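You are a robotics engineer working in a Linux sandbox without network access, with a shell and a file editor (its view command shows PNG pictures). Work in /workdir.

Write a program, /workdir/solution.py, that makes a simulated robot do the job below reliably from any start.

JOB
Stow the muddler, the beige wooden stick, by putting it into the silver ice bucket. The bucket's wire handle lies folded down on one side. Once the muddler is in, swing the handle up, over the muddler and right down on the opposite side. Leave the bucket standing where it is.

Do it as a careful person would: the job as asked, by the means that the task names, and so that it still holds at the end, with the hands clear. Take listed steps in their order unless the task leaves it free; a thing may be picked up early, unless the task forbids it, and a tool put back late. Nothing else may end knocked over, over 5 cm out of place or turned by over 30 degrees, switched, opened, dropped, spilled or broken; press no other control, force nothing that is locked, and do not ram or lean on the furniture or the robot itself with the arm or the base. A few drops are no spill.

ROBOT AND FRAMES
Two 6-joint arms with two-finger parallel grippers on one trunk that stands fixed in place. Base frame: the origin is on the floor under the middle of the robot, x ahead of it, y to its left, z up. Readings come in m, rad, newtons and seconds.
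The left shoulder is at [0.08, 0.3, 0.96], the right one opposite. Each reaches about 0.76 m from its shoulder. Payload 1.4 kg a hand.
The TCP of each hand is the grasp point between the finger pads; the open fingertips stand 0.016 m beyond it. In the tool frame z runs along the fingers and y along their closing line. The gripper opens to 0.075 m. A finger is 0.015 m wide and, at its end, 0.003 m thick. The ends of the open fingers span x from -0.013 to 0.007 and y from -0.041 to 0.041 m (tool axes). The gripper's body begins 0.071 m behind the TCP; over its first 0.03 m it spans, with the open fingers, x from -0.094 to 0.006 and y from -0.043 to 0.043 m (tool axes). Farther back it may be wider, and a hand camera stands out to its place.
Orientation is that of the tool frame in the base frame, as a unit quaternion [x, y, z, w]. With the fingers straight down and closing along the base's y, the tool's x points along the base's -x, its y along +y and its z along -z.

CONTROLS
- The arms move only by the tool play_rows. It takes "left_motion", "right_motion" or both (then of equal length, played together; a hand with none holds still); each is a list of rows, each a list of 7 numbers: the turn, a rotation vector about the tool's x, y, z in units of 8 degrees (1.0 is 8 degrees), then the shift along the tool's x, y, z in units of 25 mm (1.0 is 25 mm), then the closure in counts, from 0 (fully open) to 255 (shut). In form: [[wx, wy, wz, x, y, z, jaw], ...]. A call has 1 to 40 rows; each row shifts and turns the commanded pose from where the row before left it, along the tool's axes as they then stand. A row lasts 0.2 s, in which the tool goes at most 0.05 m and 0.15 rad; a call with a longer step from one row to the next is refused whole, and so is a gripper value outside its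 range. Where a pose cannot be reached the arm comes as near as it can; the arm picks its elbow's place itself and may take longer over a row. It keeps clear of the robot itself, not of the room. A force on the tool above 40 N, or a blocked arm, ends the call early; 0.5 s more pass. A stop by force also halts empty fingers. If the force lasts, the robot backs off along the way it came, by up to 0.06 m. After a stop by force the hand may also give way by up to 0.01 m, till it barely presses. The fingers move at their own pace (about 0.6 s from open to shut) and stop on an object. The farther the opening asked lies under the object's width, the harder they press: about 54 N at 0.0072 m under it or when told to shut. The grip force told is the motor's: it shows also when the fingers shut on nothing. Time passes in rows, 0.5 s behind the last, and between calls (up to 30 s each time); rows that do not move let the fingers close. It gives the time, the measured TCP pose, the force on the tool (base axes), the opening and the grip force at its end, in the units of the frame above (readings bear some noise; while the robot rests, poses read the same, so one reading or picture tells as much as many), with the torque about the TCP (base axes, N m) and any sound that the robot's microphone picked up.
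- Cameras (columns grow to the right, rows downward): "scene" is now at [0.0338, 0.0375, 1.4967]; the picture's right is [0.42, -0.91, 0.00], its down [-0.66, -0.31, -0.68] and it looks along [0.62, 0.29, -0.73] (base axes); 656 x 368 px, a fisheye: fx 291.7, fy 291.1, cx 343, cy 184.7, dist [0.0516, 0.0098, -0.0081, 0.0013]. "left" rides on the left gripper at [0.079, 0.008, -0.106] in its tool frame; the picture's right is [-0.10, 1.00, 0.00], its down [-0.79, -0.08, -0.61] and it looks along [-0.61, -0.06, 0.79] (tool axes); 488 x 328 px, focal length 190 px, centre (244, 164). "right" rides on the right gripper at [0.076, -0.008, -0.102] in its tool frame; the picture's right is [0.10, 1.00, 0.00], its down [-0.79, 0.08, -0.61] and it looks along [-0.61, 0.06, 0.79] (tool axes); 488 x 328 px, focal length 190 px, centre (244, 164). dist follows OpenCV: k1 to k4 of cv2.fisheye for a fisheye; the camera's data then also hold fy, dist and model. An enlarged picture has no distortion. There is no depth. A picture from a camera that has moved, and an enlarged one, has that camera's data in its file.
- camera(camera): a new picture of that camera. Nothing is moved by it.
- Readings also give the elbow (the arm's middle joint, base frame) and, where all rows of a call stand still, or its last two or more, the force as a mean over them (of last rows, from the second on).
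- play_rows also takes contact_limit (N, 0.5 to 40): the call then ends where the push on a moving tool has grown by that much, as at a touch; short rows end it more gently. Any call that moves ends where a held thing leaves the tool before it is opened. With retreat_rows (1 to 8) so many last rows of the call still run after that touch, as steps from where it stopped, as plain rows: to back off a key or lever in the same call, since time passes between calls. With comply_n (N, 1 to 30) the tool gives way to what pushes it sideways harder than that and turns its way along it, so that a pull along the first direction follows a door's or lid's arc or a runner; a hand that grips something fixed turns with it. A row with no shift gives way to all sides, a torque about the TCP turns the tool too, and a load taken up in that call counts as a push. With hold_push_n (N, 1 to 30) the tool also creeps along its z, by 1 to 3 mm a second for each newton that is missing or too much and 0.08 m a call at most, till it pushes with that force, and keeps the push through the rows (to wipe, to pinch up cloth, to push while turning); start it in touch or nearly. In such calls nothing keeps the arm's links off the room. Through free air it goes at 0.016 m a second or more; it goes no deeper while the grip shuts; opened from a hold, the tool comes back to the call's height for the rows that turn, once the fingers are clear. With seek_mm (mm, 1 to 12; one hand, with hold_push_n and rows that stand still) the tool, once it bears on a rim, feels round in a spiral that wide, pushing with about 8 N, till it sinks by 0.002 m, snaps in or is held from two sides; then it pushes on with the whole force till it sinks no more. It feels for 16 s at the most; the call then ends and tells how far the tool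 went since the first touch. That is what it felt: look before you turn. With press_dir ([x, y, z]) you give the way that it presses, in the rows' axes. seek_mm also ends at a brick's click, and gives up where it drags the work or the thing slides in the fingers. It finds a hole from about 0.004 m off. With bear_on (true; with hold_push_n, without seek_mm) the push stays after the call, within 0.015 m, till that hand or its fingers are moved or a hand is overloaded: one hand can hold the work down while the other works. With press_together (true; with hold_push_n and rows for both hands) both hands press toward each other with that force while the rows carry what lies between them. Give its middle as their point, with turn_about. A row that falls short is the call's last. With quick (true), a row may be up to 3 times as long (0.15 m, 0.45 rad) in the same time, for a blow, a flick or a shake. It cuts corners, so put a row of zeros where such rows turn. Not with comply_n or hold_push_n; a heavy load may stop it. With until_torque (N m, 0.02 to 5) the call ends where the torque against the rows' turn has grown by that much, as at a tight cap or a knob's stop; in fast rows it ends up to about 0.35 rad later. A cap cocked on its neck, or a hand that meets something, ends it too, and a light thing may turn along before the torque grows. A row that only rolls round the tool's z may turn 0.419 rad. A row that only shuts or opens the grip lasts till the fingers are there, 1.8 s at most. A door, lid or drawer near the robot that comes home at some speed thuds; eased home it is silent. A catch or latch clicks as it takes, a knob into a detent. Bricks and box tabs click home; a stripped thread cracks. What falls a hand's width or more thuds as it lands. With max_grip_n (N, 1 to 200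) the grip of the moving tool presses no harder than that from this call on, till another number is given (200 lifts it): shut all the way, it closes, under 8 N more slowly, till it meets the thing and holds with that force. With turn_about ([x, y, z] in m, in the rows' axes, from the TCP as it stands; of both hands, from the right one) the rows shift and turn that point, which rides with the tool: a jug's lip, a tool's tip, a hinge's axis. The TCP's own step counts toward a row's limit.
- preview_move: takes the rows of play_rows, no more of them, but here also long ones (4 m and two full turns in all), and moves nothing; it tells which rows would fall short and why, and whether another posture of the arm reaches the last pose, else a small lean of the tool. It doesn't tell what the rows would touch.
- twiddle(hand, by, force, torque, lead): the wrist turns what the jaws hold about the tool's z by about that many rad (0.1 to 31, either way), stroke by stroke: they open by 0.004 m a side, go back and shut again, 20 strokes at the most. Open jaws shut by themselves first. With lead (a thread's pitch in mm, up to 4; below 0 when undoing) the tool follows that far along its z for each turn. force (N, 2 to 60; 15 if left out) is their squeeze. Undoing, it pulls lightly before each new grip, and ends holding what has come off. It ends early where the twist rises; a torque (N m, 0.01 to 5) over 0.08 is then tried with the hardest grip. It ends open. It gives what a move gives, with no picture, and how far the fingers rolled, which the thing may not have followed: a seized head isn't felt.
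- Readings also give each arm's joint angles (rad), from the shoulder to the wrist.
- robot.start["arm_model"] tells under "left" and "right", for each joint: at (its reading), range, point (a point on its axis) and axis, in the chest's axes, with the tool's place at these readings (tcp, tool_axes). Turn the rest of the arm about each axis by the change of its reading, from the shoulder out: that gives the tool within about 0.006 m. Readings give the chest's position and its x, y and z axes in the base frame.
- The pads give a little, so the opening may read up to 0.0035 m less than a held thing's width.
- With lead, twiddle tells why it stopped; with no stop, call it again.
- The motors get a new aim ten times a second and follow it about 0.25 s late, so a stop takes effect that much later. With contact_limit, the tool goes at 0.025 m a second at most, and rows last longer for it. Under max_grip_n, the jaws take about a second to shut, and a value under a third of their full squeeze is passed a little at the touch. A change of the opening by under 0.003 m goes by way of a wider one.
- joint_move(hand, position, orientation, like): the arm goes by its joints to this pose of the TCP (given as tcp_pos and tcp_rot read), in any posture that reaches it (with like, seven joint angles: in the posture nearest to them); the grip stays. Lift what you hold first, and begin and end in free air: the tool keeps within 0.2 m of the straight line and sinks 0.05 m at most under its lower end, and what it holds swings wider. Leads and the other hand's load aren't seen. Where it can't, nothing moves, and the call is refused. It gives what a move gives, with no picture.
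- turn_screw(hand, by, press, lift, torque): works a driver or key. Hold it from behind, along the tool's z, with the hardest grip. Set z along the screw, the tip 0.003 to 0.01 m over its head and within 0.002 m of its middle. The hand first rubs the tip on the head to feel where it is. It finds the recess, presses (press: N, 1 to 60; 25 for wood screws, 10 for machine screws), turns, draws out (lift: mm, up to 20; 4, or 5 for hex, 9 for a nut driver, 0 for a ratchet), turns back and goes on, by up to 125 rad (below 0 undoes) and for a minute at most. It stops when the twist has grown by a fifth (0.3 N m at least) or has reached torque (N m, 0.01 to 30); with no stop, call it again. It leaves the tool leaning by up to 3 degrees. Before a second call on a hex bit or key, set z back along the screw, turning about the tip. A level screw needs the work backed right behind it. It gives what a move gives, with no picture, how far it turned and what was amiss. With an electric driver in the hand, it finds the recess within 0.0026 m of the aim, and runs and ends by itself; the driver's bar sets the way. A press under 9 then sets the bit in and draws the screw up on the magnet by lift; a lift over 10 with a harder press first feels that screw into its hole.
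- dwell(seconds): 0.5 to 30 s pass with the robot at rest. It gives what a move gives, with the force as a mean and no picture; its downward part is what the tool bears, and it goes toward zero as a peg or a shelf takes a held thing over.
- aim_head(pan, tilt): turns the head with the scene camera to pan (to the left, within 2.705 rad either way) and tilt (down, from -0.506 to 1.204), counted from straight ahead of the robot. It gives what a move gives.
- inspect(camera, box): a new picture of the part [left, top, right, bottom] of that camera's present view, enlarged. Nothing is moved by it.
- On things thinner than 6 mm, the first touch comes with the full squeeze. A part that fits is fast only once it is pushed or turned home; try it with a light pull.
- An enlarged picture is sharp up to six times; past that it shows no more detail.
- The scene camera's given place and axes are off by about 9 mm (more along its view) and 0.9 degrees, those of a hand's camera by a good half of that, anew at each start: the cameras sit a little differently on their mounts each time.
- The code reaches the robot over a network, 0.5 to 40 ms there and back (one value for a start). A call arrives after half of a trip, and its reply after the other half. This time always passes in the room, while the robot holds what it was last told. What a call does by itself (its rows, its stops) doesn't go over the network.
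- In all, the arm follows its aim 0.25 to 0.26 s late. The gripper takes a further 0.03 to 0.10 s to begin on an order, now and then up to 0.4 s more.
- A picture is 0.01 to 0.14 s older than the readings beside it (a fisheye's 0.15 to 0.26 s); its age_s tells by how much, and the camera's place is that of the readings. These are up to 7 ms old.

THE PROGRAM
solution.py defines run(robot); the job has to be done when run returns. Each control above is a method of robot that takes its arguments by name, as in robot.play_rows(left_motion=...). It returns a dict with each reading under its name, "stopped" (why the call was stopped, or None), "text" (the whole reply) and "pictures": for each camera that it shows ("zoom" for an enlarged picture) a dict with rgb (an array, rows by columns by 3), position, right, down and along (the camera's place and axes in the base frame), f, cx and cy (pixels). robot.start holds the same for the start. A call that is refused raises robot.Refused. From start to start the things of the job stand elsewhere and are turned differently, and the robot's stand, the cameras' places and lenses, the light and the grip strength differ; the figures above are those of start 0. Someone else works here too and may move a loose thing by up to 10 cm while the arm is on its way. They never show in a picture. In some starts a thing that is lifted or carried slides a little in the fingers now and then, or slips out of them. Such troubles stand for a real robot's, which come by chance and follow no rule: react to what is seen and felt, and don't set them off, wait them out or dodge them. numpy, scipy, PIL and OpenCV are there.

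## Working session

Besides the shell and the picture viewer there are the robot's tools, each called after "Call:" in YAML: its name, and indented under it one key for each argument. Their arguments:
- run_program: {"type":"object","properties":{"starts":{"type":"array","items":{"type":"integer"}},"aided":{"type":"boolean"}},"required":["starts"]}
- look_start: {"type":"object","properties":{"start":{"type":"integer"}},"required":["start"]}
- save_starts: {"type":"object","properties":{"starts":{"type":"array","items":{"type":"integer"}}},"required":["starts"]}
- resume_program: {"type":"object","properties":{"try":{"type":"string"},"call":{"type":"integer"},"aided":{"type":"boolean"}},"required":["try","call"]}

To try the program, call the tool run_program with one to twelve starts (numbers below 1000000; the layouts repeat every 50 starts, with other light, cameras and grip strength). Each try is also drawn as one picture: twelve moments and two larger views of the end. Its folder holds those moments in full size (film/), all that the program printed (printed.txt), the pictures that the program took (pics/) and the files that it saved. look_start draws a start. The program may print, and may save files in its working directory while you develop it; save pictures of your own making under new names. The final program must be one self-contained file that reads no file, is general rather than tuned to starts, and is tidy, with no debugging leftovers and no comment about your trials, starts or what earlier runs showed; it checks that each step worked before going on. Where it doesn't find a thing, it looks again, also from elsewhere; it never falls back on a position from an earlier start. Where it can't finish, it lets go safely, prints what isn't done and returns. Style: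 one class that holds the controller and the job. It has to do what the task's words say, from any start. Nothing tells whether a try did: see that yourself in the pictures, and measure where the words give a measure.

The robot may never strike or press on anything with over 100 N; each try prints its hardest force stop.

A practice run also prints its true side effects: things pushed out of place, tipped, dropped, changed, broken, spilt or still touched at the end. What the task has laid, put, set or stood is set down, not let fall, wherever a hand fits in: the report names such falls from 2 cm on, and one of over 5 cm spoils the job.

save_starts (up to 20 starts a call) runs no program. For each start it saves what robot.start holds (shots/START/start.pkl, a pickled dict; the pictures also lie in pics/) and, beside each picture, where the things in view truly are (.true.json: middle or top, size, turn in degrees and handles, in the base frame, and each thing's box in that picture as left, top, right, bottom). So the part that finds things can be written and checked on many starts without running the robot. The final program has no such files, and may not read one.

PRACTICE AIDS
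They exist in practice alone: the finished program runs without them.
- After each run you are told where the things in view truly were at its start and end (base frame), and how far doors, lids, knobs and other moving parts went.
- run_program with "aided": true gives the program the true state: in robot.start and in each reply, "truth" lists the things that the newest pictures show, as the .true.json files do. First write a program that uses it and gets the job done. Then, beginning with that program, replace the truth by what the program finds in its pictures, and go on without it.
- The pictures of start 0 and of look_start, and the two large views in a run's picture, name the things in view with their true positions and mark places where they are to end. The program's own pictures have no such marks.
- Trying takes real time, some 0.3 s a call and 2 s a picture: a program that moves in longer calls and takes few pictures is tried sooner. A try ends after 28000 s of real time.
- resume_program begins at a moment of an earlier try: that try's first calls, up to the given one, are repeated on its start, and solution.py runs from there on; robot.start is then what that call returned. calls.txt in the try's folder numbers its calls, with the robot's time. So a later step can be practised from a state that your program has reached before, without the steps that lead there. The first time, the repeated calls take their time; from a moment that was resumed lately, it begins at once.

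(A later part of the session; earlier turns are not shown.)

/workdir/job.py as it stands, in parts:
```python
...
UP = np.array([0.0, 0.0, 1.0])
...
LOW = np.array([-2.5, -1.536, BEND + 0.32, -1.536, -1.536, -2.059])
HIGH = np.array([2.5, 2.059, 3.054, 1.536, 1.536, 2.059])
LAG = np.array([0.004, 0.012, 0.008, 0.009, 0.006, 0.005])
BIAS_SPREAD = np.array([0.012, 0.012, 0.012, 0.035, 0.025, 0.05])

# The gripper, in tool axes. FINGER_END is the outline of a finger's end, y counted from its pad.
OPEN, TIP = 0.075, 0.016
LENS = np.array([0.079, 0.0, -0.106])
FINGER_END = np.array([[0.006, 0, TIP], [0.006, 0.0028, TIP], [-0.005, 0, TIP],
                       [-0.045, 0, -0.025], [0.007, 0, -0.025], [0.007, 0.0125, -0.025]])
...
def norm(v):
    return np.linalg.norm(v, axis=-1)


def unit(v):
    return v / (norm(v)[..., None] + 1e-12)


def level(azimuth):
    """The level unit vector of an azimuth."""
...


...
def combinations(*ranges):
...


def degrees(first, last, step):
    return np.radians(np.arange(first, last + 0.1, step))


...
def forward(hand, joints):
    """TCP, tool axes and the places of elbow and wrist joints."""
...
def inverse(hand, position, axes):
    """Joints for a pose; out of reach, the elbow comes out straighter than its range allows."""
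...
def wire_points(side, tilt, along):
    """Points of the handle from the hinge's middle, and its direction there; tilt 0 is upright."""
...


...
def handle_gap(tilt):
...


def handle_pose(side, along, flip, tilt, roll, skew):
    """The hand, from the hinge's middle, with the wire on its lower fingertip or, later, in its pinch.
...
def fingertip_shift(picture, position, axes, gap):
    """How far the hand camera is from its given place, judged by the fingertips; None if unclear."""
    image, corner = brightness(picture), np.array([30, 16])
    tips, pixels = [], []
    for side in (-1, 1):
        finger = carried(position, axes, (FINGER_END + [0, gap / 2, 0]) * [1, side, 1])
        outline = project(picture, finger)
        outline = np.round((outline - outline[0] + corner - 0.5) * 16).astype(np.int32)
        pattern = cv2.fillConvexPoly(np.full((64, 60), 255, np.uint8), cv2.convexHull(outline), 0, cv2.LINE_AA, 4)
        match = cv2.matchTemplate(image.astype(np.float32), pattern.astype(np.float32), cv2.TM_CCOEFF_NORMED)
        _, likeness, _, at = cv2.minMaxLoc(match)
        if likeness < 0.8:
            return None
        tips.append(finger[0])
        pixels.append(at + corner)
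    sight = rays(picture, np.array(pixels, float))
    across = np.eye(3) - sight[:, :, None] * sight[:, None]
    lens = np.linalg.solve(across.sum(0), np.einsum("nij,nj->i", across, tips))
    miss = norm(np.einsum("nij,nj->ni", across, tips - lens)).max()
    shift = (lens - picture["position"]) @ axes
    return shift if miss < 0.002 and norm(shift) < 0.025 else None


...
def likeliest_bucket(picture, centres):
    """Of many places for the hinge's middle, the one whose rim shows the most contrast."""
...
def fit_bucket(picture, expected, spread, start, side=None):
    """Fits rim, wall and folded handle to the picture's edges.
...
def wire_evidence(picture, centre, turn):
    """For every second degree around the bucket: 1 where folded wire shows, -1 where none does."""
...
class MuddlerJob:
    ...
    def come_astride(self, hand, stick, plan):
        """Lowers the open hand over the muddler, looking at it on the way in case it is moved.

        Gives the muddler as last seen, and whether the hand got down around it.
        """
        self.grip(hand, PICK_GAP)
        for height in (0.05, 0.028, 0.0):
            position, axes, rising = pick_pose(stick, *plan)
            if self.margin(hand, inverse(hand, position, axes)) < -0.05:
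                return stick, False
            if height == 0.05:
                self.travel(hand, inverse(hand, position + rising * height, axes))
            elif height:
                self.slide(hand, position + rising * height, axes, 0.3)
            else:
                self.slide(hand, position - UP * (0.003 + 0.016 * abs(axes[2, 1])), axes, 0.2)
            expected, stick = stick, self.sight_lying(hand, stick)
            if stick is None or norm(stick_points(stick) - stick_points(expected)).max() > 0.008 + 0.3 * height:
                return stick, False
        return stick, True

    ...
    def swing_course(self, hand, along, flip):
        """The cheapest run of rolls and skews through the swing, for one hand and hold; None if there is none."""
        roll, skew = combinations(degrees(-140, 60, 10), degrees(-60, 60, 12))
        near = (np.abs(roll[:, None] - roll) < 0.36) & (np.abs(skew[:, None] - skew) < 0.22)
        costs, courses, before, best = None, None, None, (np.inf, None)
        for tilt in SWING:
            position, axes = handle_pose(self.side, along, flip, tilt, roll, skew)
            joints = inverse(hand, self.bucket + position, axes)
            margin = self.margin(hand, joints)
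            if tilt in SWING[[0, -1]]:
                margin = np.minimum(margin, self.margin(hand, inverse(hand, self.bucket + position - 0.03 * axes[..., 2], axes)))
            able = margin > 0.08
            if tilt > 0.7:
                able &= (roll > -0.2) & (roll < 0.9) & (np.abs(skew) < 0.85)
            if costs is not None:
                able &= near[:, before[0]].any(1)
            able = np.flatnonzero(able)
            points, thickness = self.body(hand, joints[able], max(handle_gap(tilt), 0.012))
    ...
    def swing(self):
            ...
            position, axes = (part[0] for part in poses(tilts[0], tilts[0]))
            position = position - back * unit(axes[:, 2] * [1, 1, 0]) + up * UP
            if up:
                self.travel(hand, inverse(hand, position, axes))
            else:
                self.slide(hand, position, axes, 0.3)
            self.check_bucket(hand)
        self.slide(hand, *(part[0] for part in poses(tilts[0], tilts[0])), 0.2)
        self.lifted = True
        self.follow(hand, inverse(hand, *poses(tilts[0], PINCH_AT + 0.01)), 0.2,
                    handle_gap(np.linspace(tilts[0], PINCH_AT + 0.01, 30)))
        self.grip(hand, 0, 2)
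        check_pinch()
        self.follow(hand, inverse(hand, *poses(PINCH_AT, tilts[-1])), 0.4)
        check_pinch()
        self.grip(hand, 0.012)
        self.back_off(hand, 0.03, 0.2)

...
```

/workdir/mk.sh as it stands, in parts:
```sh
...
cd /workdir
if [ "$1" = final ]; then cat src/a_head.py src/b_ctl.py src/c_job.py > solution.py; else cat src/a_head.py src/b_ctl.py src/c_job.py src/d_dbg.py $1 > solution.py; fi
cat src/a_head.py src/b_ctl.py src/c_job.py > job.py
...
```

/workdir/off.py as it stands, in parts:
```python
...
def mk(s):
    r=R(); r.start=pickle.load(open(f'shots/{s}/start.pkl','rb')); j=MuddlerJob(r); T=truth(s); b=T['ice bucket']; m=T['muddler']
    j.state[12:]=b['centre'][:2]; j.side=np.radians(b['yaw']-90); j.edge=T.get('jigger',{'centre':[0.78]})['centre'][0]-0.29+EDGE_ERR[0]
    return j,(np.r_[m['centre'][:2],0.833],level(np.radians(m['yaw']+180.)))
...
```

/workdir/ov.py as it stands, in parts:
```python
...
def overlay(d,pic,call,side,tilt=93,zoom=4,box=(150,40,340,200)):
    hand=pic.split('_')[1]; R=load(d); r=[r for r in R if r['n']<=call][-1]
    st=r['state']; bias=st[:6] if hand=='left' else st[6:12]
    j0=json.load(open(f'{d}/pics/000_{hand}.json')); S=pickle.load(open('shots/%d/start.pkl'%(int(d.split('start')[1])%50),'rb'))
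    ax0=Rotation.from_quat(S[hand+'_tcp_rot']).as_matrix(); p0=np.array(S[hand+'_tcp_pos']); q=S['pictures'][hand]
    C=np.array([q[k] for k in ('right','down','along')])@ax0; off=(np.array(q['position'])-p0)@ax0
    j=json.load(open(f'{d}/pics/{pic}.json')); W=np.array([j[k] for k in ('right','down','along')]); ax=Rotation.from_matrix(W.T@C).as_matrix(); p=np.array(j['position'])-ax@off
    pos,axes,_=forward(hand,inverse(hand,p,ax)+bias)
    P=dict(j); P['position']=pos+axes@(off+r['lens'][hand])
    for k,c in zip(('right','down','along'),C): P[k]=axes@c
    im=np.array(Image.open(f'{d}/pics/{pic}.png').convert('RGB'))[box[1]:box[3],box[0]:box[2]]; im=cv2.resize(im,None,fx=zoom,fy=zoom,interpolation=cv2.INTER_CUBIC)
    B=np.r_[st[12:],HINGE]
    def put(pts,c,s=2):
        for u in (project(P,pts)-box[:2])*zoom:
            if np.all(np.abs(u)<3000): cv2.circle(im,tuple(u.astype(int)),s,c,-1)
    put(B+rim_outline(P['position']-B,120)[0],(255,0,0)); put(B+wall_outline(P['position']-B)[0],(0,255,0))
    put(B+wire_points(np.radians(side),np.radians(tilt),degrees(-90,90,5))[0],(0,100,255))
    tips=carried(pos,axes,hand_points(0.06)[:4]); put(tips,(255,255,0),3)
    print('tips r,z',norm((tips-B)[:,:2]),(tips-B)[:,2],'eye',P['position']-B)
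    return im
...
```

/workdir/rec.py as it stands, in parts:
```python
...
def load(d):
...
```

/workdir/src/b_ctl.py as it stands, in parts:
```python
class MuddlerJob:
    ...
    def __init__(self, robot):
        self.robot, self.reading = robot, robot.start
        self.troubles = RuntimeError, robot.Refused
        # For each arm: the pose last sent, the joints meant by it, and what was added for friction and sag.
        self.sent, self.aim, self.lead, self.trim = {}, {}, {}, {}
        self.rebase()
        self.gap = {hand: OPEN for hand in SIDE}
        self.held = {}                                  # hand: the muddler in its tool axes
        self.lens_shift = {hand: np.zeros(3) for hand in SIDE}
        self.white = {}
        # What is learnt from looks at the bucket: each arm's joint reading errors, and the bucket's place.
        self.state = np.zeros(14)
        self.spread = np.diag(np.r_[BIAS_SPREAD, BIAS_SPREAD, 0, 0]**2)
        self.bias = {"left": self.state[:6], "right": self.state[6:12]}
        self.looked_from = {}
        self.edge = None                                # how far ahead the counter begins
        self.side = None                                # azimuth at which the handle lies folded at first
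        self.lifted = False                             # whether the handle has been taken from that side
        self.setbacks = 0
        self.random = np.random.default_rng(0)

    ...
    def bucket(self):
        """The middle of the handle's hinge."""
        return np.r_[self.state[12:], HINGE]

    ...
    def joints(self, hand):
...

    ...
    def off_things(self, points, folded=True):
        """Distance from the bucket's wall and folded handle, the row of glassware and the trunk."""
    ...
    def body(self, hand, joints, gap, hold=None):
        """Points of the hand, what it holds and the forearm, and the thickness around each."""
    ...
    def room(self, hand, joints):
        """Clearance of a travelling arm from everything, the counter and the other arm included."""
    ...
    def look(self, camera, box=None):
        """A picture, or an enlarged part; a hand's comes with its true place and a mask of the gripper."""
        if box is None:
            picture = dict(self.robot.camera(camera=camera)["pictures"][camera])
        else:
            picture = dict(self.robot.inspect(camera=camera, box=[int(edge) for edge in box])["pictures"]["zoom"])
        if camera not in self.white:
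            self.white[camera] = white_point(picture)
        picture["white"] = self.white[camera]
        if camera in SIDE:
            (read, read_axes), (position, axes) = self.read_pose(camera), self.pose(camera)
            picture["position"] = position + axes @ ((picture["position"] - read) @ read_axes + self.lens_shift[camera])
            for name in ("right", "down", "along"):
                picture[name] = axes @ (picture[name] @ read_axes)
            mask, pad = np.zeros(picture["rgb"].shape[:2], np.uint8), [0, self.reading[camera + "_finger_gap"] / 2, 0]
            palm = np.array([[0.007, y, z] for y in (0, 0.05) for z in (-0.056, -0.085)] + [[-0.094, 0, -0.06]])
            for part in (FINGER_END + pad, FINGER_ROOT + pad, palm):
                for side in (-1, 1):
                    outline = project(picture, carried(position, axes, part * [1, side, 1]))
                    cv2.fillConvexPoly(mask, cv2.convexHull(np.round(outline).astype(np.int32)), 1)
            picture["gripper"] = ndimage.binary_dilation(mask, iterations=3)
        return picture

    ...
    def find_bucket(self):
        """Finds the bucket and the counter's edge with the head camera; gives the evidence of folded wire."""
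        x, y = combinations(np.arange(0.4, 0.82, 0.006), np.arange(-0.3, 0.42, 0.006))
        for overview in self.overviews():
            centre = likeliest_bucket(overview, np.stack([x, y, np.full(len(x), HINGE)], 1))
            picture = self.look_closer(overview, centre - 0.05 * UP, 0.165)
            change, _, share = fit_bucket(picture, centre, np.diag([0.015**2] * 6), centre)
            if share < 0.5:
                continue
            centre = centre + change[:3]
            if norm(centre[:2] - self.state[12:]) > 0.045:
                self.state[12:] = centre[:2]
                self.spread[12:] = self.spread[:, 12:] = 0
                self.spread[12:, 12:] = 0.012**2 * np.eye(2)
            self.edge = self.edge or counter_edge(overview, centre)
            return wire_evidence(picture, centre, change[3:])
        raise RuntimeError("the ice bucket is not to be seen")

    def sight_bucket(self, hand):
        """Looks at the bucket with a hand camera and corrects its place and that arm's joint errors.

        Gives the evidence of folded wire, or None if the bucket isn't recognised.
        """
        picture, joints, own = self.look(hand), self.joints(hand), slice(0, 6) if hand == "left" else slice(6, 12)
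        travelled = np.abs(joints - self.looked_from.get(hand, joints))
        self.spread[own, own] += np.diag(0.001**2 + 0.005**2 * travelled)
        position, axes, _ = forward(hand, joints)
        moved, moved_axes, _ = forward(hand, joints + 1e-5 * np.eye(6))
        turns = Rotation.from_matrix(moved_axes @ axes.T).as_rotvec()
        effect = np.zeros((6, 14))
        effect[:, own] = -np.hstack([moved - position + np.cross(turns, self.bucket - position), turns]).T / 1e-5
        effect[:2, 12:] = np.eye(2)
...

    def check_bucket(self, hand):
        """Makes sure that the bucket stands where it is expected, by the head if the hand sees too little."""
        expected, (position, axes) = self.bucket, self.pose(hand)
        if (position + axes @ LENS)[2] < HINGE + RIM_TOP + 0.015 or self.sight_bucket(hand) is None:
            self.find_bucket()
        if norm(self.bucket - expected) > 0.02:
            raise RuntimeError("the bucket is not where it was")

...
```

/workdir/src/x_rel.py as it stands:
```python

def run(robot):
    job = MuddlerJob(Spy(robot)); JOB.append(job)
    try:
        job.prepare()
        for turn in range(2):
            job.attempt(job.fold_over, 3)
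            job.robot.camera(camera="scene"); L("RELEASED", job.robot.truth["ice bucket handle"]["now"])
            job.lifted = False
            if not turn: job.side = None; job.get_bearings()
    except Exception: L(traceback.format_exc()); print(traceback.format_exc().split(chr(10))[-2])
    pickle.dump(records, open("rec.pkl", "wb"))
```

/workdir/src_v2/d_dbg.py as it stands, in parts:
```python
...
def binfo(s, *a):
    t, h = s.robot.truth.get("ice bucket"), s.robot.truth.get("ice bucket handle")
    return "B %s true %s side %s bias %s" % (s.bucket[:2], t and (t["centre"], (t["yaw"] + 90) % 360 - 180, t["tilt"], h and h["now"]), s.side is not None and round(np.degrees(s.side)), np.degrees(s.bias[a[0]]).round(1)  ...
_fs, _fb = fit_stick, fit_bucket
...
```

```bash
cd /workdir; sed -n '1,/G\[(f/p' grav.py > kal.py; cat >> kal.py <<'E'
S=unit(np.array([-0.079,0,0.122]))
runs=collections.defaultdict(list)
for f in F: runs[f['dir']].append(f)
def replay(fix=0,sl=0,sr=0,qb=0,q0=0.001,qt=0.005,mp=0.001,mr=0.007,bs=BIAS_SPREAD):
    E=[];A=[];Z=[]
    for d,L in runs.items():
        x=np.zeros(20); P=np.diag(np.r_[bs,sl,sr,sr,bs,sl,sr,sr,0.012,0.012]**2); x[18:]=L[0]['B'][:2]-L[0]['true'][:2]; last={}; t0=L[0]['true']; cnt=collections.Counter()
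        for f in L:
            if norm(f['true']-t0)>0.002: break
            h=f['hand']; o=0 if h=='left' else 9; tr=np.abs(f['q']-last.get(h,f['q'])); last[h]=f['q']
            P[o:o+6,o:o+6]+=np.diag(q0**2+qt**2*tr); P[18:,18:]+=qb**2*np.eye(2)
            H=np.zeros((5,20)); H[:,o:o+6]=f['J']; H[:,o+6]=f['Jl'][:,:3]@S; H[:2,18:]=-np.eye(2)
            for k in (0,1):
                w=np.eye(3)[k]; H[:,o+7+k]=f['Jl'][:,3+k]-f['Jl'][:,:3]@np.cross(w,S*0.145)
            y=-(f['r']+f['Jl'][:,:3]@S*fix); e=y-H@x
            Sg=H@P@H.T+f['cov'][:5,:5]+np.diag([mp**2]*3+[mr**2]*2); K=P@H.T@np.linalg.inv(Sg); x+=K@e; P-=K@H@P
            cnt[h]+=1
            if cnt[h]>3 and tr.max()>0.5: E.append(norm(e[:3])); Z.append(e@np.linalg.solve(Sg,e))
        A.append(norm(x[18:]))
    return 'innov %s abs %s chi2 %s n=%d'%(np.percentile(np.array(E)*1000,[50,75,90,97]).round(1),np.percentile(np.array(A)*1000,[50,90,100]).round(1),np.percentile(Z,[50,90]).round(1),len(E))
for k in [{},dict(fix=-0.0037),dict(fix=-0.0037,sl=0.004),dict(fix=-0.0037,sl=0.004,sr=0.008),dict(fix=-0.0037,qb=0.002),dict(fix=-0.0037,sl=0.004,qb=0.001),dict(fix=-0.0037,sl=0.004,qb=0.002),dict(fix=-0.0037,sl=0.004,qt=0.002),dict(fix=-0.0037,sl=0.004,qt=0.008),dict(fix=-0.0037,sl=0.004,mr=0.012),dict(fix=-0.0037,sl=0.004,mr=0.004),dict(fix=-0.0037,sl=0.004,mp=0.002),dict(fix=-0.0037,mp=0.003)]: print(replay(**k),k)
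E
python3 -W ignore kal.py
```

```text
innov [3.9 4.9 7.  7.5] abs [11.9 17.5 18.2] chi2 [2.8 6.7] n=65 {}
innov [3.5 4.5 5.6 6.1] abs [10.  15.7 19.7] chi2 [2.7 6.6] n=65 {'fix': -0.0037}
innov [3.3 3.9 5.  5.5] abs [10.  16.4 21.7] chi2 [2.1 4.6] n=65 {'fix': -0.0037, 'sl': 0.004}
innov [3.  3.6 4.5 5.1] abs [10.  16.3 21.8] chi2 [1.7 4. ] n=65 {'fix': -0.0037, 'sl': 0.004, 'sr': 0.008}
innov [3.7 4.4 5.4 6.6] abs [ 9.5 15.  21. ] chi2 [2.1 5.6] n=65 {'fix': -0.0037, 'qb': 0.002}
innov [3.3 3.8 4.9 5.5] abs [10.  16.  22.3] chi2 [1.9 4.5] n=65 {'fix': -0.0037, 'sl': 0.004, 'qb': 0.001}
innov [3.5 4.2 4.9 5.8] abs [ 9.7 15.8 23.3] chi2 [1.8 4.2] n=65 {'fix': -0.0037, 'sl': 0.004, 'qb': 0.002}
innov [2.8 3.8 4.2 4.6] abs [10.6 17.2 23.1] chi2 [3.1 5.6] n=65 {'fix': -0.0037, 'sl': 0.004, 'qt': 0.002}
innov [3.6 4.4 5.3 6.3] abs [10.  15.9 20.7] chi2 [1.6 3.9] n=65 {'fix': -0.0037, 'sl': 0.004, 'qt': 0.008}
innov [3.1 3.9 4.6 5.2] abs [ 9.4 15.7 21.9] chi2 [1.6 3.5] n=65 {'fix': -0.0037, 'sl': 0.004, 'mr': 0.012}
innov [3.5 4.1 5.1 6. ] abs [10.6 16.9 21.5] chi2 [2.7 6.2] n=65 {'fix': -0.0037, 'sl': 0.004, 'mr': 0.004}
innov [3.4 4.1 4.9 5.4] abs [ 9.6 15.8 20.7] chi2 [1.5 3.6] n=65 {'fix': -0.0037, 'sl': 0.004, 'mp': 0.002}
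innov [3.6 4.3 5.5 5.8] abs [ 9.8 14.9 18.6] chi2 [1.3 3.5] n=65 {'fix': -0.0037, 'mp': 0.003}
```

```bash
cd /workdir; sed -i '$d' kal.py; cat >> kal.py <<'E'
for k in [dict(fix=-0.0037,sl=0.004,qt=0.003,mr=0.01),dict(fix=-0.0037,sl=0.004,qt=0.003,mr=0.01,qb=0.001),dict(fix=-0.0037,sl=0.004,qt=0.002,mr=0.012,qb=0.001),dict(fix=-0.0037,sl=0.004,qt=0.002,mr=0.012,mp=0.0015),dict(fix=-0.0037,sl=0.004,sr=0.008,qt=0.002,mr=0.007),dict(fix=-0.0037,sl=0.004,sr=0.008,qt=0.001,mr=0.007,qb=0.001),dict(fix=-0.0037,sl=0.0,qt=0.003,mr=0.012,qb=0.001,mp=0.0015),dict(fix=-0.0037,sl=0.004,qt=0.003,mr=0.01,bs=np.array([.012,.014,.016,.033,.033,.042]))]: print(replay(**k),k)
E
python3 -W ignore kal.py
```

```text
innov [3.  3.7 4.3 4.7] abs [10.1 16.6 22.7] chi2 [2.3 4.3] n=65 {'fix': -0.0037, 'sl': 0.004, 'qt': 0.003, 'mr': 0.01}
innov [3.1 3.7 4.3 5. ] abs [ 9.9 16.2 23.3] chi2 [2.  4.4] n=65 {'fix': -0.0037, 'sl': 0.004, 'qt': 0.003, 'mr': 0.01, 'qb': 0.001}
innov [2.9 3.5 4.3 4.9] abs [10.1 16.5 23.8] chi2 [2.2 4.7] n=65 {'fix': -0.0037, 'sl': 0.004, 'qt': 0.002, 'mr': 0.012, 'qb': 0.001}
innov [2.7 3.7 4.1 4.4] abs [ 9.8 16.3 22.2] chi2 [1.7 3.3] n=65 {'fix': -0.0037, 'sl': 0.004, 'qt': 0.002, 'mr': 0.012, 'mp': 0.0015}
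innov [2.5 3.3 4.  4.3] abs [10.3 16.9 23. ] chi2 [2.3 5.5] n=65 {'fix': -0.0037, 'sl': 0.004, 'sr': 0.008, 'qt': 0.002, 'mr': 0.007}
innov [2.6 3.5 4.  4.1] abs [10.  16.9 24.3] chi2 [2.2 5.7] n=65 {'fix': -0.0037, 'sl': 0.004, 'sr': 0.008, 'qt': 0.001, 'mr': 0.007, 'qb': 0.001}
innov [3.4 4.  4.7 6.2] abs [ 9.5 15.  20.2] chi2 [2.  5.3] n=65 {'fix': -0.0037, 'sl': 0.0, 'qt': 0.003, 'mr': 0.012, 'qb': 0.001, 'mp': 0.0015}
innov [3.  3.8 4.4 4.7] abs [10.  16.2 23. ] chi2 [2.4 4.3] n=65 {'fix': -0.0037, 'sl': 0.004, 'qt': 0.003, 'mr': 0.01, 'bs': array([0.01, 0.01, 0.02, 0.03, 0.03, 0.04])}
```

```bash
cd /workdir; python3 - <<'E'
import pickle,numpy as np
np.set_printoptions(precision=1,suppress=True,linewidth=200)
F=pickle.load(open('/workdir/free.pkl','rb'))
for f in F:
    if f['dir'].startswith('runs/028') and np.linalg.norm(f['ch'][:3]-f['wasch'][:3])>0.003: print(f['dir'][5:],f['n'],f['hand'],'%.2f %.2f'%(f['was'],f['share']),f['wasch']*1000,f['ch']*1000,np.sqrt(np.diag(f['cov']))*1000)
E
```

```text
028_start13 21 right 0.62 0.93 [  5.8   1.8  12.6  -7.6 -83.5  59.2] [ 25.8  13.5   9.6  -6.  -47.9  -1.1] [ 1.   1.   0.6  5.9  5.8 49.9]
028_start13 23 right 0.63 0.63 [ 1.9 -3.3 -1.5 -0.9 -1.4 -5.9] [ 11.3   0.7 -10.9  31.2 -87.    0. ] [ 1.1  0.8  0.8  8.7  6.3 49.8]
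028_start13 75 right 0.69 0.92 [ -1.1   1.2 -14.2 -16.1  26.2 -10.9] [  6.8   7.9 -17.2  -9.9  57.8   0.1] [ 0.8  1.1  0.7  7.3  5.4 49.9]
028_start13 78 right 0.61 0.79 [ 1.5 -3.3 -2.1  3.4  5.2 -6.3] [14.8 -0.2 -7.4 31.6 -1.6  0. ] [ 0.9  0.7  0.7  6.3  7.  49.9]
028_start13 80 right 0.81 0.94 [  7.5   0.    7.4  29.1 -15.7 -16.3] [14.9  0.8  5.7 18.5 -9.7  0. ] [ 1.3  0.5  0.7  6.1  5.7 50. ]
028_start13 92 right 0.87 0.92 [-5.4  6.6  0.5  4.3 22.2  7.4] [24.2 35.7 -6.  27.6 40.6  5.5] [ 5.2  4.7  1.6  6.9  9.3 49.6]
028_start13 122 left 0.90 0.93 [-1.7 -6.3 -0.4  6.7  6.4 -8.4] [ 0.5 -8.6 -1.4 10.5  3.2  0.2] [ 1.1  1.   0.7  5.4  6.1 50. ]
028_start13 131 right 0.73 0.94 [ 0.7  0.6 -5.2 -3.6  5.3 -1.2] [  5.8   6.1  -6.2 -14.5  29.4   0.6] [ 0.8  1.1  0.7  6.8  5.3 49.8]
028_start13 134 right 0.66 0.81 [ 3.6 -1.9 -1.5  0.7  2.7 -7.2] [14.   2.2 -4.4  2.1  2.7  0.8] [ 1.   0.9  0.6  7.   6.1 50. ]
028_start13 136 right 0.85 0.96 [  5.1  -2.4   7.   15.1 -12.4 -12.6] [10.5 -1.5  6.   0.4 -3.4 -0. ] [ 1.3  0.5  0.6  5.8  5.4 50. ]
028_start13 143 right 0.92 0.96 [-5.1  6.   1.7  3.  16.8  7.9] [23.3 33.5 -4.9 27.3 27.7  3.7] [ 4.3  3.8  1.4  6.1  8.7 49.5]
028_start13 192 right 0.78 0.94 [-0.7  3.3 -4.1 -7.9  0.3  7.5] [  2.9   6.8  -4.5 -18.4  19.7   1.7] [ 0.8  1.   0.7  6.6  5.2 49.6]
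028_start13 195 right 0.64 0.81 [ 4.8 -2.4 -2.1 -0.9  0.7 -8.6] [11.5  1.2 -4.3 -5.  -4.9  0.8] [ 0.9  0.9  0.6  7.   6.  50. ]
028_start13 204 right 0.92 0.93 [-6.1  6.5  3.9  4.8 11.6 11.7] [21.  32.5 -2.1 29.5 19.   3.2] [ 4.2  3.7  1.3  5.9  8.7 49.5]
028_start17 65 left 0.79 0.93 [ 2.4  2.8 -2.8 -0.4  6.2  9. ] [ 6.6 -1.  -3.9 12.2  7.2 -0.4] [ 1.3  0.9  0.7  5.9  6.3 49.9]
028_start17 74 right 0.76 0.89 [  2.5   2.8   3.6  -4.4 -12.5  13.3] [ 6.2  5.9  1.9  1.9 -6.9  0.5] [ 0.8  1.1  0.7  6.7  5.7 50. ]
028_start17 91 left 0.86 0.86 [ 1.2 -1.8 -3.2 10.8  7.2  2.6] [  6.9  -3.1  -6.7 -11.6 -13.4   0.3] [ 4.7  2.8  1.3  5.5  9.9 49.9]
028_start17 141 left 0.88 0.91 [-0.2 -1.6 -1.8  0.4  0.5 -1.6] [  5.2  -5.   -4.5 -10.9 -19.1   0.2] [ 5.5  3.5  1.5  5.7 10.1 49.9]
028_start17 182 left 0.79 0.80 [ -5.3  -6.5   0.6  -1.8   0.8 -16. ] [-9.2 -3.9  1.4 -8.8 -3.7  0.9] [ 1.3  1.   0.8  6.4  8.  49.9]
028_start17 189 right 0.68 0.92 [-6.4  2.4 -1.5 12.1 11.7 -2.2] [-11.5  -1.3   0.2   3.9 -10.1   0.8] [ 0.7  1.   0.7  6.9  5.3 49.9]
028_start17 192 right 0.79 0.93 [ -2.6  -3.8  -1.1  -8.8 -24.1   7.3] [ -7.2  -7.6   1.3 -19.  -22.9  -0. ] [ 0.9  0.7  0.6  6.   5.1 50. ]
028_start17 194 right 0.80 0.98 [-3.1 -5.6  0.3 -3.9 -2.3 -4.7] [-6.6 -6.3  2.  11.1 -1.6  0. ] [ 0.9  0.5  0.7  6.3  5.3 50. ]
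028_start17 201 left 0.83 0.86 [-1.6 -4.  -3.9  5.4  7.5 -7.2] [ 17.1 -21.6 -11.4 -19.6 -30.8  -3. ] [ 5.5  5.   1.5  6.2 11.  49.8]
028_start39 124 left 0.66 0.83 [-1.4  1.6 -2.8 -0.9  7.   4.5] [-8.   6.  -1.1 -7.7  0.9  0.3] [ 1.1  1.1  0.7  7.4  7.3 49.9]
028_start39 129 left 0.85 0.87 [-3.2  4.1 -0.2 -9.2 -5.9 10.7] [ -7.3   2.6  -0.2  -0.5 -42.7   0.1] [ 0.5  0.6  0.6  7.5  8.9 49.9]
028_start39 146 left 0.77 0.95 [  0.5   0.9  -2.1   4.2 -15.3  -2.1] [ -1.    4.   -4.5 -18.  -45.4   0.8] [ 5.7  5.   1.9  7.1 11.3 49.9]
028_start39 187 left 0.80 0.79 [ -5.6  -6.    2.8  -6.3  -9.9 -19.8] [ -9.2  -2.9   3.7 -15.1 -13.8   0.7] [ 1.2  1.2  0.7  7.1  7.9 50. ]
028_start39 192 left 0.84 0.88 [-2.   3.8  1.5 -5.2 -9.9  9.4] [ -5.8   2.    1.3  10.7 -48.3  -0.1] [ 0.5  0.6  0.6  7.   8.9 49.9]
028_start39 198 right 0.84 0.94 [-2.  -3.  -1.2  3.1 -1.4  0.4] [-4.2 -7.   0.8 -0.3  5.5  0.3] [ 0.7  0.8  0.6  5.3  4.7 50. ]
028_start39 209 left 0.77 0.91 [  1.2   0.7  -5.4   9.9 -11.1   0.9] [  0.8   2.4  -8.1 -12.1 -42.    0.1] [ 4.8  4.2  1.7  6.7 11.2 49.9]
```

```bash
cd /workdir; python3 - <<'E'
p='src/b_ctl.py'; s=open(p).read()
a=s.index('        # What is learnt from looks'); b=s.index('        self.looked_from = {}')
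s=s[:a]+'''        # Learnt from looks at the bucket: each arm's joint errors and lens depth, then the bucket's place.
        self.state = np.zeros(16)
        self.spread = np.diag(np.r_[BIAS_SPREAD, DEPTH_SPREAD, BIAS_SPREAD, DEPTH_SPREAD, 0, 0]**2)
        self.bias = {hand: self.state[first:first + 6] for hand, first in FIRST_STATE.items()}
'''+s[b:]
s=s.replace('self.state[12:]','self.state[-2:]').replace('self.spread[12:] = self.spread[:, 12:] = 0','self.spread[-2:] = self.spread[:, -2:] = 0').replace('self.spread[12:, 12:] = 0.012','self.spread[-2:, -2:] = 0.012')
s=s.replace('''            picture["position"] = position + axes @ ((picture["position"] - read) @ read_axes + self.lens_shift[camera])
''','''            shift = self.lens_shift[camera] + TO_TIPS * self.state[FIRST_STATE[camera] + 6]
            picture["position"] = position + axes @ ((picture["position"] - read) @ read_axes + shift)
''')
a=s.index('        picture, joints, own = self.look(hand)'); b=s.index('    def check_bucket')
s=s[:a]+'''        picture, joints, own = self.look(hand), self.joints(hand), FIRST_STATE[hand] + np.arange(6)
        self.spread[own, own] += 0.001**2 + 0.003**2 * np.abs(joints - self.looked_from.get(hand, joints))
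        self.loosen(self.spread, 0.0007)
        position, axes, _ = forward(hand, joints)
        moved, moved_axes, _ = forward(hand, joints + 1e-5 * np.eye(6))
        turns = Rotation.from_matrix(moved_axes @ axes.T).as_rotvec()
        effect = np.zeros((6, len(self.state)))
        effect[:, own] = -np.hstack([moved - position + np.cross(turns, self.bucket - position), turns]).T / 1e-5
        effect[:3, own[-1] + 1], effect[:2, -2:] = -axes @ TO_TIPS, np.eye(2)
        best = (0, None)
        for width, joint_doubt, needed, enough in ((0, 0, 0.6, 0.25), (0.03, 0.01, 0.7, 0), (0.12, 0, 0.85, 0)):
            offsets = [np.arange(-extent, extent + 1e-6, 0.005) for extent in (width, width, min(width, 0.02))]
            start = likeliest_bucket(picture, self.bucket + np.stack(combinations(*offsets), 1))
            prior = self.spread.copy()
            prior[own, own] += joint_doubt**2
            self.loosen(prior, 0.4 * width)
            spread = effect @ prior @ effect.T + np.diag([0.0012**2] * 3 + [0.01**2] * 3)
            change, left, share = fit_bucket(picture, self.bucket, spread, start, self.side)
            if share - needed > best[0]:
                best = share - needed, (prior, spread, change, left)
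            if best[0] > enough:
                break
        else:
            return None
        prior, spread, change, left = best[1]
        evidence = wire_evidence(picture, self.bucket + change[:3], change[3:])
        gain = prior @ effect.T @ np.linalg.inv(spread)
        self.state += gain @ change
        self.spread = prior - gain @ (spread - left) @ gain.T
        self.looked_from[hand] = joints
        return evidence

'''+s[b:]
s=s.replace('self.loosen(self.spread, 0.0007)','self.spread[-2:, -2:] += 0.0007**2 * np.eye(2)').replace('self.loosen(prior, 0.4 * width)','prior[-2:, -2:] += (0.4 * width)**2 * np.eye(2)')
open(p,'w').write(s)
p='src/a_head.py'; s=open(p).read()
s=s.replace('''BIAS_SPREAD = np.array([0.012, 0.012, 0.012, 0.035, 0.025, 0.05])
''','''
# How far the joint readings and a hand camera's depth may be off, and where each arm's estimates are kept.
BIAS_SPREAD, DEPTH_SPREAD = np.array([0.012, 0.013, 0.014, 0.035, 0.03, 0.045]), 0.004
FIRST_STATE = {"left": 0, "right": 7}
''')
s=s.replace('''LENS = np.array([0.079, 0.0, -0.106])
''','''LENS, TO_TIPS = np.array([0.079, 0.0, -0.106]), np.array([-0.543, 0.0, 0.84])
''')
s=s.replace("(FINGER_END + [0, gap / 2, 0]) * [1, side, 1])\n        outline","(FINGER_END + [0, gap / 2 + 0.001, 0]) * [1, side, 1])\n        outline")
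open(p,'w').write(s)
p='src/c_job.py'; s=open(p).read()
s=s.replace('''            position, axes = handle_pose(self.side, along, flip, tilt, roll, skew)
            return self.bucket + position, axes
''','''            position, axes = handle_pose(self.side, along, flip, tilt, roll, skew)
            deeper = np.interp(tilt, np.radians([55, 73]), [0, 0.0025 + 0.002 * min(self.setbacks, 3)])
            return self.bucket + position - deeper[:, None] * level(self.side + along), axes
''')
s=s.replace('''        self.lifted = True
''','''        self.lifted = True
        self.spread[-2:, -2:] += 0.006**2 * np.eye(2)
''')
s=s.replace("position - UP * (0.003 + 0.016 * abs(axes[2, 1]))","position - UP * (0.006 + 0.016 * abs(axes[2, 1]))")
open(p,'w').write(s)
E
sed -i 's/j.state\[12:\]/j.state[-2:]/' off.py; sed -i 's/st\[:6\] if hand==.left. else st\[6:12\]/st[:6] if hand=="left" else st[len(st)\/\/2-1:][:6]/; s/st\[12:\]/st[-2:]/' ov.py free.py
sed -i "s/off+r\['lens'\]\[hand\])/off+r['lens'][hand]+(TO_TIPS*st[FIRST_STATE[hand]+6] if len(st)>14 else 0))/" ov.py
sed -i 's/np.degrees(s.bias\[a\[0\]\]).round(1) if a else ""/(np.degrees(s.bias[a[0]]).round(1), round(1000 * s.state[FIRST_STATE[a[0]] + 6], 1)) if a else ""/' src/d_dbg.py
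./mk.sh src/x_rel.py; python3 -c "
from job import *
for a in (-0.5,0.5): print(unit(wire_points(np.array(1.0),np.array(np.pi/2),np.array(a))[0]), level(1.0+a))"
```

```text
[8.77582562e-01 4.79425539e-01 5.37364338e-17] [0.87758256 0.47942554 0.        ]
[7.07372017e-02 9.97494987e-01 5.37364338e-17] [0.0707372  0.99749499 0.        ]
```

Call:
run_program:
  starts: [13,17]
  aided: true

```text
start 13: the program ran to its end; ended at 459 s after 174 calls; force stops 0; side effects: none; picture: runs/029_start13/film.png
truly, at the start (base frame, m): muddler middle [0.693, -0.204, 0.834], turned 116.0 degrees; ice bucket middle [0.615, 0.057, 0.915], turned -110.0 degrees; ice bucket handle middle [0.555, 0.079, 0.987], turned to 93.0 degrees (shut 93.0, open -93.0); jigger middle [0.83, -0.285, 0.864], turned -90.0 degrees; top tool unit drawer middle [0.78, -0.172, 0.692], slid to 0.0 (shut 0.0, open 0.475)
truly, at the end (base frame, m): muddler middle [0.693, -0.204, 0.834], turned 116.0 degrees; ice bucket middle [0.609, 0.067, 0.915], turned -109.0 degrees; ice bucket handle middle [0.549, 0.089, 0.987], turned to 93.0 degrees (shut 93.0, open -93.0); shot glass middle [0.835, 0.48, 0.85], turned -90.0 degrees; cocktail cherry middle [0.829, 0.316, 0.833], turned -40.0 degrees; shot glass middle [0.835, 0.56, 0.85], turned -90.0 degrees; tumbler middle [0.845, -0.4, 0.866], turned -90.0 degrees; cocktail cherry middle [0.829, 0.248, 0.833], turned 60.0 degrees; garnish dish middle [0.845, 0.28, 0.835], turned -88.0 degrees; jigger middle [0.83, -0.285, 0.864], turned -90.0 degrees
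truly, parts that move: ice bucket handle turns from 93 (shut) to -93 (open) degrees: 93 at the start, -93 to 93 on the way, 93 at the end; top tool unit drawer slides from 0 (shut) to 475 (open) mm: 0 at the start, 0 to 0 on the way, 0 at the end

start 17: the program ran to its end; ended at 524 s after 210 calls; force stops 0; side effects: none; picture: runs/029_start17/film.png
truly, at the start (base frame, m): muddler middle [0.625, -0.199, 0.834], turned 128.0 degrees; ice bucket middle [0.617, 0.126, 0.915], turned -79.0 degrees; ice bucket handle middle [0.554, 0.115, 0.987], turned to 93.0 degrees (shut 93.0, open -93.0); top tool unit drawer middle [0.78, -0.222, 0.692], slid to 0.0 (shut 0.0, open 0.475); jigger middle [0.83, -0.335, 0.864], turned -90.0 degrees
truly, at the end (base frame, m): muddler middle [0.625, -0.199, 0.834], turned 128.0 degrees; ice bucket middle [0.608, 0.106, 0.915], turned -87.0 degrees; ice bucket handle middle [0.603, 0.107, 1.054], turned to 4.8 degrees (shut 93.0, open -93.0); garnish dish middle [0.845, 0.23, 0.835], turned -88.0 degrees; cocktail cherry middle [0.861, 0.232, 0.833], turned 10.0 degrees; cocktail cherry middle [0.861, 0.3, 0.833], turned -90.0 degrees; shot glass middle [0.835, 0.43, 0.85], turned -90.0 degrees; bar spoon middle [0.805, -0.035, 0.824], turned -88.0 degrees; jigger middle [0.83, -0.335, 0.864], turned -90.0 degrees; tumbler middle [0.845, -0.45, 0.866], turned -90.0 degrees
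truly, parts that move: ice bucket handle turns from 93 (shut) to -93 (open) degrees: 93 at the start, -93 to 93 on the way, 4.8 at the end; top tool unit drawer slides from 0 (shut) to 475 (open) mm: 0 at the start, 0 to 0 on the way, 0 at the end
RuntimeError: a move of the left arm failed: stopped in row 40 (left hand): the held thing left the tool; the commanded pose is now the measured one
```

```bash
cd /workdir; for s in 13 17; do echo == $s; awk '/> swing/{f=1} /< swing|EXC/{print; f=0} f' runs/029_start$s/log.txt | grep "course\|TRUE\|(0, 2)\|EXC\|!!\|sight_b" | uniq | sed 's/arr(180,)//; s/, 0.915//; s/true.*bias//' | awk '/course/{c=$0; next} {if(c){print substr(c,1,40); c=""} print}' | cut -c1-140; done;  grep "sight_bucket" runs/029_start13/log.txt | sed 's/arr(180,)//; s/true.*bias//' | cut -c1-170 | head -6
```

```text
== 13
     course 2.0 left 0.0 1 -68.0 [  40  
       TRUE [0.615, 0.057] -110.0 0 93.0
     - sight_bucket #39  ('B [0.5999 0.0704]  (array([ 1.6,  0.2,  0.7,  4.6, -0.8,  1.4]), np.float64(-0.9))', [0.93]) 0.1s
       TRUE [0.615, 0.057] -109.0 0 93.0
     - sight_bucket #42  ('B [0.5994 0.0708]  (array([ 1.6,  0.2,  0.6,  4.6, -0.8,  1.5]), np.float64(-0.8))', [0.88]) 0.1s
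       TRUE [0.615, 0.057] -109.0 0 93.0
     - sight_bucket #45  ('B [0.5993 0.0716]  (array([ 1.5,  0.2,  0.6,  4.7, -0.8,  1.5]), np.float64(-0.7))', [0.75, 0.81]) 0.2s
       TRUE [0.615, 0.057] -109.0 0 93.0
       TRUE [0.617, 0.057] -110.0 0 54.5
     - grip #50 None ('left', (0, 2), 0.0043, 5.2, 'F', [2.1, -2.0, 0.5]) 0.0s
       TRUE [0.617, 0.057] -110.0 0 -68.0
       TRUE [0.618, 0.056] -110.0 0 -93.0
     course 12.6 right -45.0 1 -68.0 [ 1
       TRUE [0.618, 0.056] -110.0 0 -93.0
     - sight_bucket #92  ('B [0.6041 0.0692]  (array([ 1.1, -0. ,  0.3,  1.6, -0.2,  2. ]), np.float64(-2.7))', [0.77, 0.83]) 0.1s
       TRUE [0.618, 0.056] -110.0 0 -93.0
       TRUE [0.614, 0.06] -111.0 0 -67.5
     - grip #109 None ('right', (0, 2), 0.0062, 5.6, 'F', [2.1, 0.2, -0.2]) 0.0s
     !! 110 play_rows stopped in row 19 (right hand): the held thing left the tool; the commanded pose is now the measured one []
   EXC fold_over RuntimeError('a move of the right arm failed: stopped in row 19 (right hand): the held thing left the tool; the commanded p
     course 12.0 right -45.0 1 -68.0 [ 2
       TRUE [0.612, 0.063] -112.0 0 -93.0
     - sight_bucket #145  ('B [0.5967 0.0753]  (array([ 1.1, -0.1,  0.3,  1.8, -0.2,  2. ]), np.float64(-2.9))', [0.86]) 0.1s
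       TRUE [0.612, 0.063] -112.0 0 -93.0
       TRUE [0.609, 0.066] -113.0 0 -65.5
     - grip #162 None ('right', (0, 2), 0.0062, 5.4, 'F', [4.6, 0.3, 0.5]) 0.0s
       TRUE [0.608, 0.067] -109.0 0 62.3
       TRUE [0.609, 0.067] -109.0 0 93.0
== 17
     course 1.9 left 0.0 1 -68.0 [  40  
       TRUE [0.617, 0.126] -79.0 0 93.0
     - sight_bucket #37  ('B [0.6249 0.1254]  (array([ 0.1,  0. , -0.1, -0.9,  0.9, -3.4]), np.float64(3.4))', [0.84, 0.85]) 0.3s
       TRUE [0.617, 0.126] -79.0 0 93.0
     - sight_bucket #40  ('B [0.6251 0.1259]  (array([-0. ,  0.1, -0.1, -0.9,  0.9, -3.4]), np.float64(3.7))', [0.82, 0.86]) 0.3s
       TRUE [0.617, 0.126] -79.0 0 93.0
     - sight_bucket #43  ('B [0.6252 0.1262]  (array([-0.1,  0.1, -0.1, -0.9,  0.9, -3.4]), np.float64(3.8))', [0.87]) 0.1s
       TRUE [0.617, 0.126] -79.0 0 93.0
       TRUE [0.62, 0.127] -79.0 0 53.7
     - grip #48 None ('left', (0, 2), 0.004, 6.8, 'F', [3.9, -3.5, 1.7]) 0.0s
       TRUE [0.621, 0.127] -78.0 0 -69.9
       TRUE [0.622, 0.127] -78.0 0 -93.0
     course 18.3 left 60.0 -1 -60.0 [20 
       TRUE [0.622, 0.127] -78.0 0 -93.0
     - sight_bucket #89  ('B [0.6296 0.1265]  (array([ 0.2, -0.1, -0.5, -0.9,  0.9, -3.6]), np.float64(3.4))', [0.83, 0.89]) 0.1s
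       TRUE [0.622, 0.127] -78.0 0 -93.0
       TRUE [0.618, 0.122] -81.0 0 -93.0
     - grip #106 None ('left', (0, 2), 0.005, 2.3, 'F', [6.2, 0.9, -0.4]) 0.0s
     !! 107 play_rows stopped in row 5 (left hand): the held thing left the tool; the commanded pose is now the measured one []
   EXC fold_over RuntimeError('a move of the left arm failed: stopped in row 5 (left hand): the held thing left the tool; the commanded pose
     course 18.6 left 60.0 -1 -60.0 [20 
       TRUE [0.616, 0.119] -82.0 0 -93.0
     - sight_bucket #140  ('B [0.623 0.12 ]  (array([ 0.4, -0.1, -0.5, -0.7,  0.9, -3.7]), np.float64(2.9))', [0.89]) 0.1s
       TRUE [0.616, 0.119] -82.0 0 -93.0
       TRUE [0.611, 0.115] -85.0 0 -93.0
     - grip #157 None ('left', (0, 2), 0.0066, 1.5, 'F', [4.4, -0.6, 0.0]) 0.0s
     !! 158 play_rows stopped in row 7 (left hand): the held thing left the tool; the commanded pose is now the measured one []
   EXC fold_over RuntimeError('a move of the left arm failed: stopped in row 7 (left hand): the held thing left the tool; the commanded pose
     course 18.7 left 60.0 -1 -60.0 [10 
       TRUE [0.61, 0.114] -86.0 0 -93.0
     - sight_bucket #192  ('B [0.6171 0.1144]  (array([ 0.5, -0.2, -0.3, -0.8,  0.7, -3.7]), np.float64(2.8))', [0.82, 0.81]) 0.3s
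       TRUE [0.61, 0.114] -86.0 0 -93.0
       TRUE [0.603, 0.111] -89.0 0 -64.8
     - grip #209 None ('left', (0, 2), 0.0058, 25.7, 'F', [2.4, 1.4, -0.9]) 0.0s
     !! 210 play_rows stopped in row 40 (left hand): the held thing left the tool; the commanded pose is now the measured one []
   EXC fold_over RuntimeError('a move of the left arm failed: stopped in row 40 (left hand): the held thing left the tool; the commanded pos
       - sight_bucket #11  ('B [0.6079 0.0538]  (array([-0.2,  0.7,  0.7,  2.4,  0.5, -1.1]), np.float64(0.5))', [0.7, 0.91]) 0.2s
       - sight_bucket #14  ('B [0.5927 0.0546]  (array([ 0. ,  0.3,  0.5,  4.6, -0.5,  1.6]), np.float64(-1.2))', [0.96]) 0.1s
       - sight_bucket #18  ('B [0.5924 0.0558]  (array([-0.1,  0.1,  0.7,  4.6, -0.7,  1.5]), np.float64(-0.8))', [0.93]) 0.1s
       - sight_bucket #21  ('B [0.6034 0.065 ]  (array([0. , 0.1, 0.4, 1.6, 0.8, 0.9]), np.float64(-1.1))', [0.67, 0.93]) 0.4s
       - sight_bucket #24  ('B [0.6075 0.0632]  (array([ 0.4,  0.4,  0.2,  0.9, -0.3,  1.6]), np.float64(-2.4))', [0.97]) 0.1s
       - sight_bucket #27  ('B [0.6068 0.0628]  (array([ 0.5,  0.3,  0.2,  1. , -0.2,  2. ]), np.float64(-2.4))', [0.92]) 0.1s
```

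```bash
cd /workdir; cat > t.py <<'E'
from off import *
j,_=mk(31); print(j.bucket,np.degrees(j.side))
rolls,skews=degrees(-20,60,10),degrees(0,72,12)
for along in (-45,-55):
  print('along',along)
  for sk in skews[2:]:
    line=''
    for tilt in (93,73,55,32):
        position,axes=handle_pose(j.side,np.radians(along),1,np.radians(tilt),rolls,np.full(len(rolls),sk))
        q=inverse('right',j.bucket+position,axes); m=np.minimum(q-LOW,HIGH-q); pts,th=j.body('right',q,max(handle_gap(np.radians(tilt)),0.012)); room=(j.off_things(pts,False)-th).min(1)
        line+=' | '+''.join(' j%d'%m[i].argmin() if m[i].min()<0.08 else '  X' if room[i]<0 else '  .' for i in range(len(rolls)))
    print('skew %2d'%round(np.degrees(sk)),line)
E
python3 -W ignore t.py
```

```text
[0.652 0.087 0.99 ] -28.0
along -45
skew 24  |  j5 j2 j2 j2 j2 j2 j2 j2 j2 |  j2 j2 j2 j2 j2 j2 j2 j2 j2 |  j2 j2 j2 j2 j2 j2 j2 j2 j2 |  j2 j2 j2 j2 j2 j2 j2 j2 j2
skew 36  |  j2 j2 j2 j2 j2 j2 j2 j2 j2 |  j2 j2 j2 j2 j2 j2 j2 j2 j2 |  j2 j2 j2 j2 j2 j2 j2 j2 j2 |  j2 j2  .  .  .  .  .  .  .
skew 48  |  j5  .  .  . j2 j2 j2 j2 j2 |   .  .  .  .  .  .  . j2 j2 |   .  .  .  .  .  .  .  .  . |   .  .  .  .  .  .  .  .  .
skew 60  |  j5  .  .  .  .  .  .  .  . |   .  .  .  .  .  .  .  .  . |   .  .  .  .  .  .  .  .  . |   .  .  .  .  .  .  .  .  .
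skew 72  |   .  .  .  .  .  .  .  .  . |   .  .  .  .  .  .  .  .  . |   .  .  .  .  .  .  .  .  . |   .  .  .  .  .  .  .  .  X
along -55
skew 24  |  j2 j2 j2 j2 j2 j2 j2 j2 j2 |  j2 j2 j2 j2 j2 j2 j2 j2 j2 |  j2 j2 j2 j2 j2 j2 j2 j2 j2 |  j2  .  .  .  .  .  .  .  .
skew 36  |  j5  .  .  .  . j2 j2 j2 j2 |   .  .  .  .  .  . j2 j2 j2 |   .  X  X  .  .  X  X  X  . |   .  .  .  .  .  .  .  .  .
skew 48  |  j5  .  .  .  .  .  . j2 j2 |   .  .  .  .  .  .  .  .  . |   .  .  X  X  .  .  X  .  . |   .  .  .  .  .  .  .  .  .
skew 60  |   .  .  .  .  .  .  .  .  . |   .  .  .  .  .  .  .  .  . |   .  .  X  X  X  .  .  .  . |   .  .  .  .  .  .  .  .  .
skew 72  |   .  .  .  .  .  .  .  .  . |   .  .  .  .  .  .  .  .  . |   X  X  .  X  X  .  .  X  X |  j3 j3 j3  .  .  .  .  X  X
```

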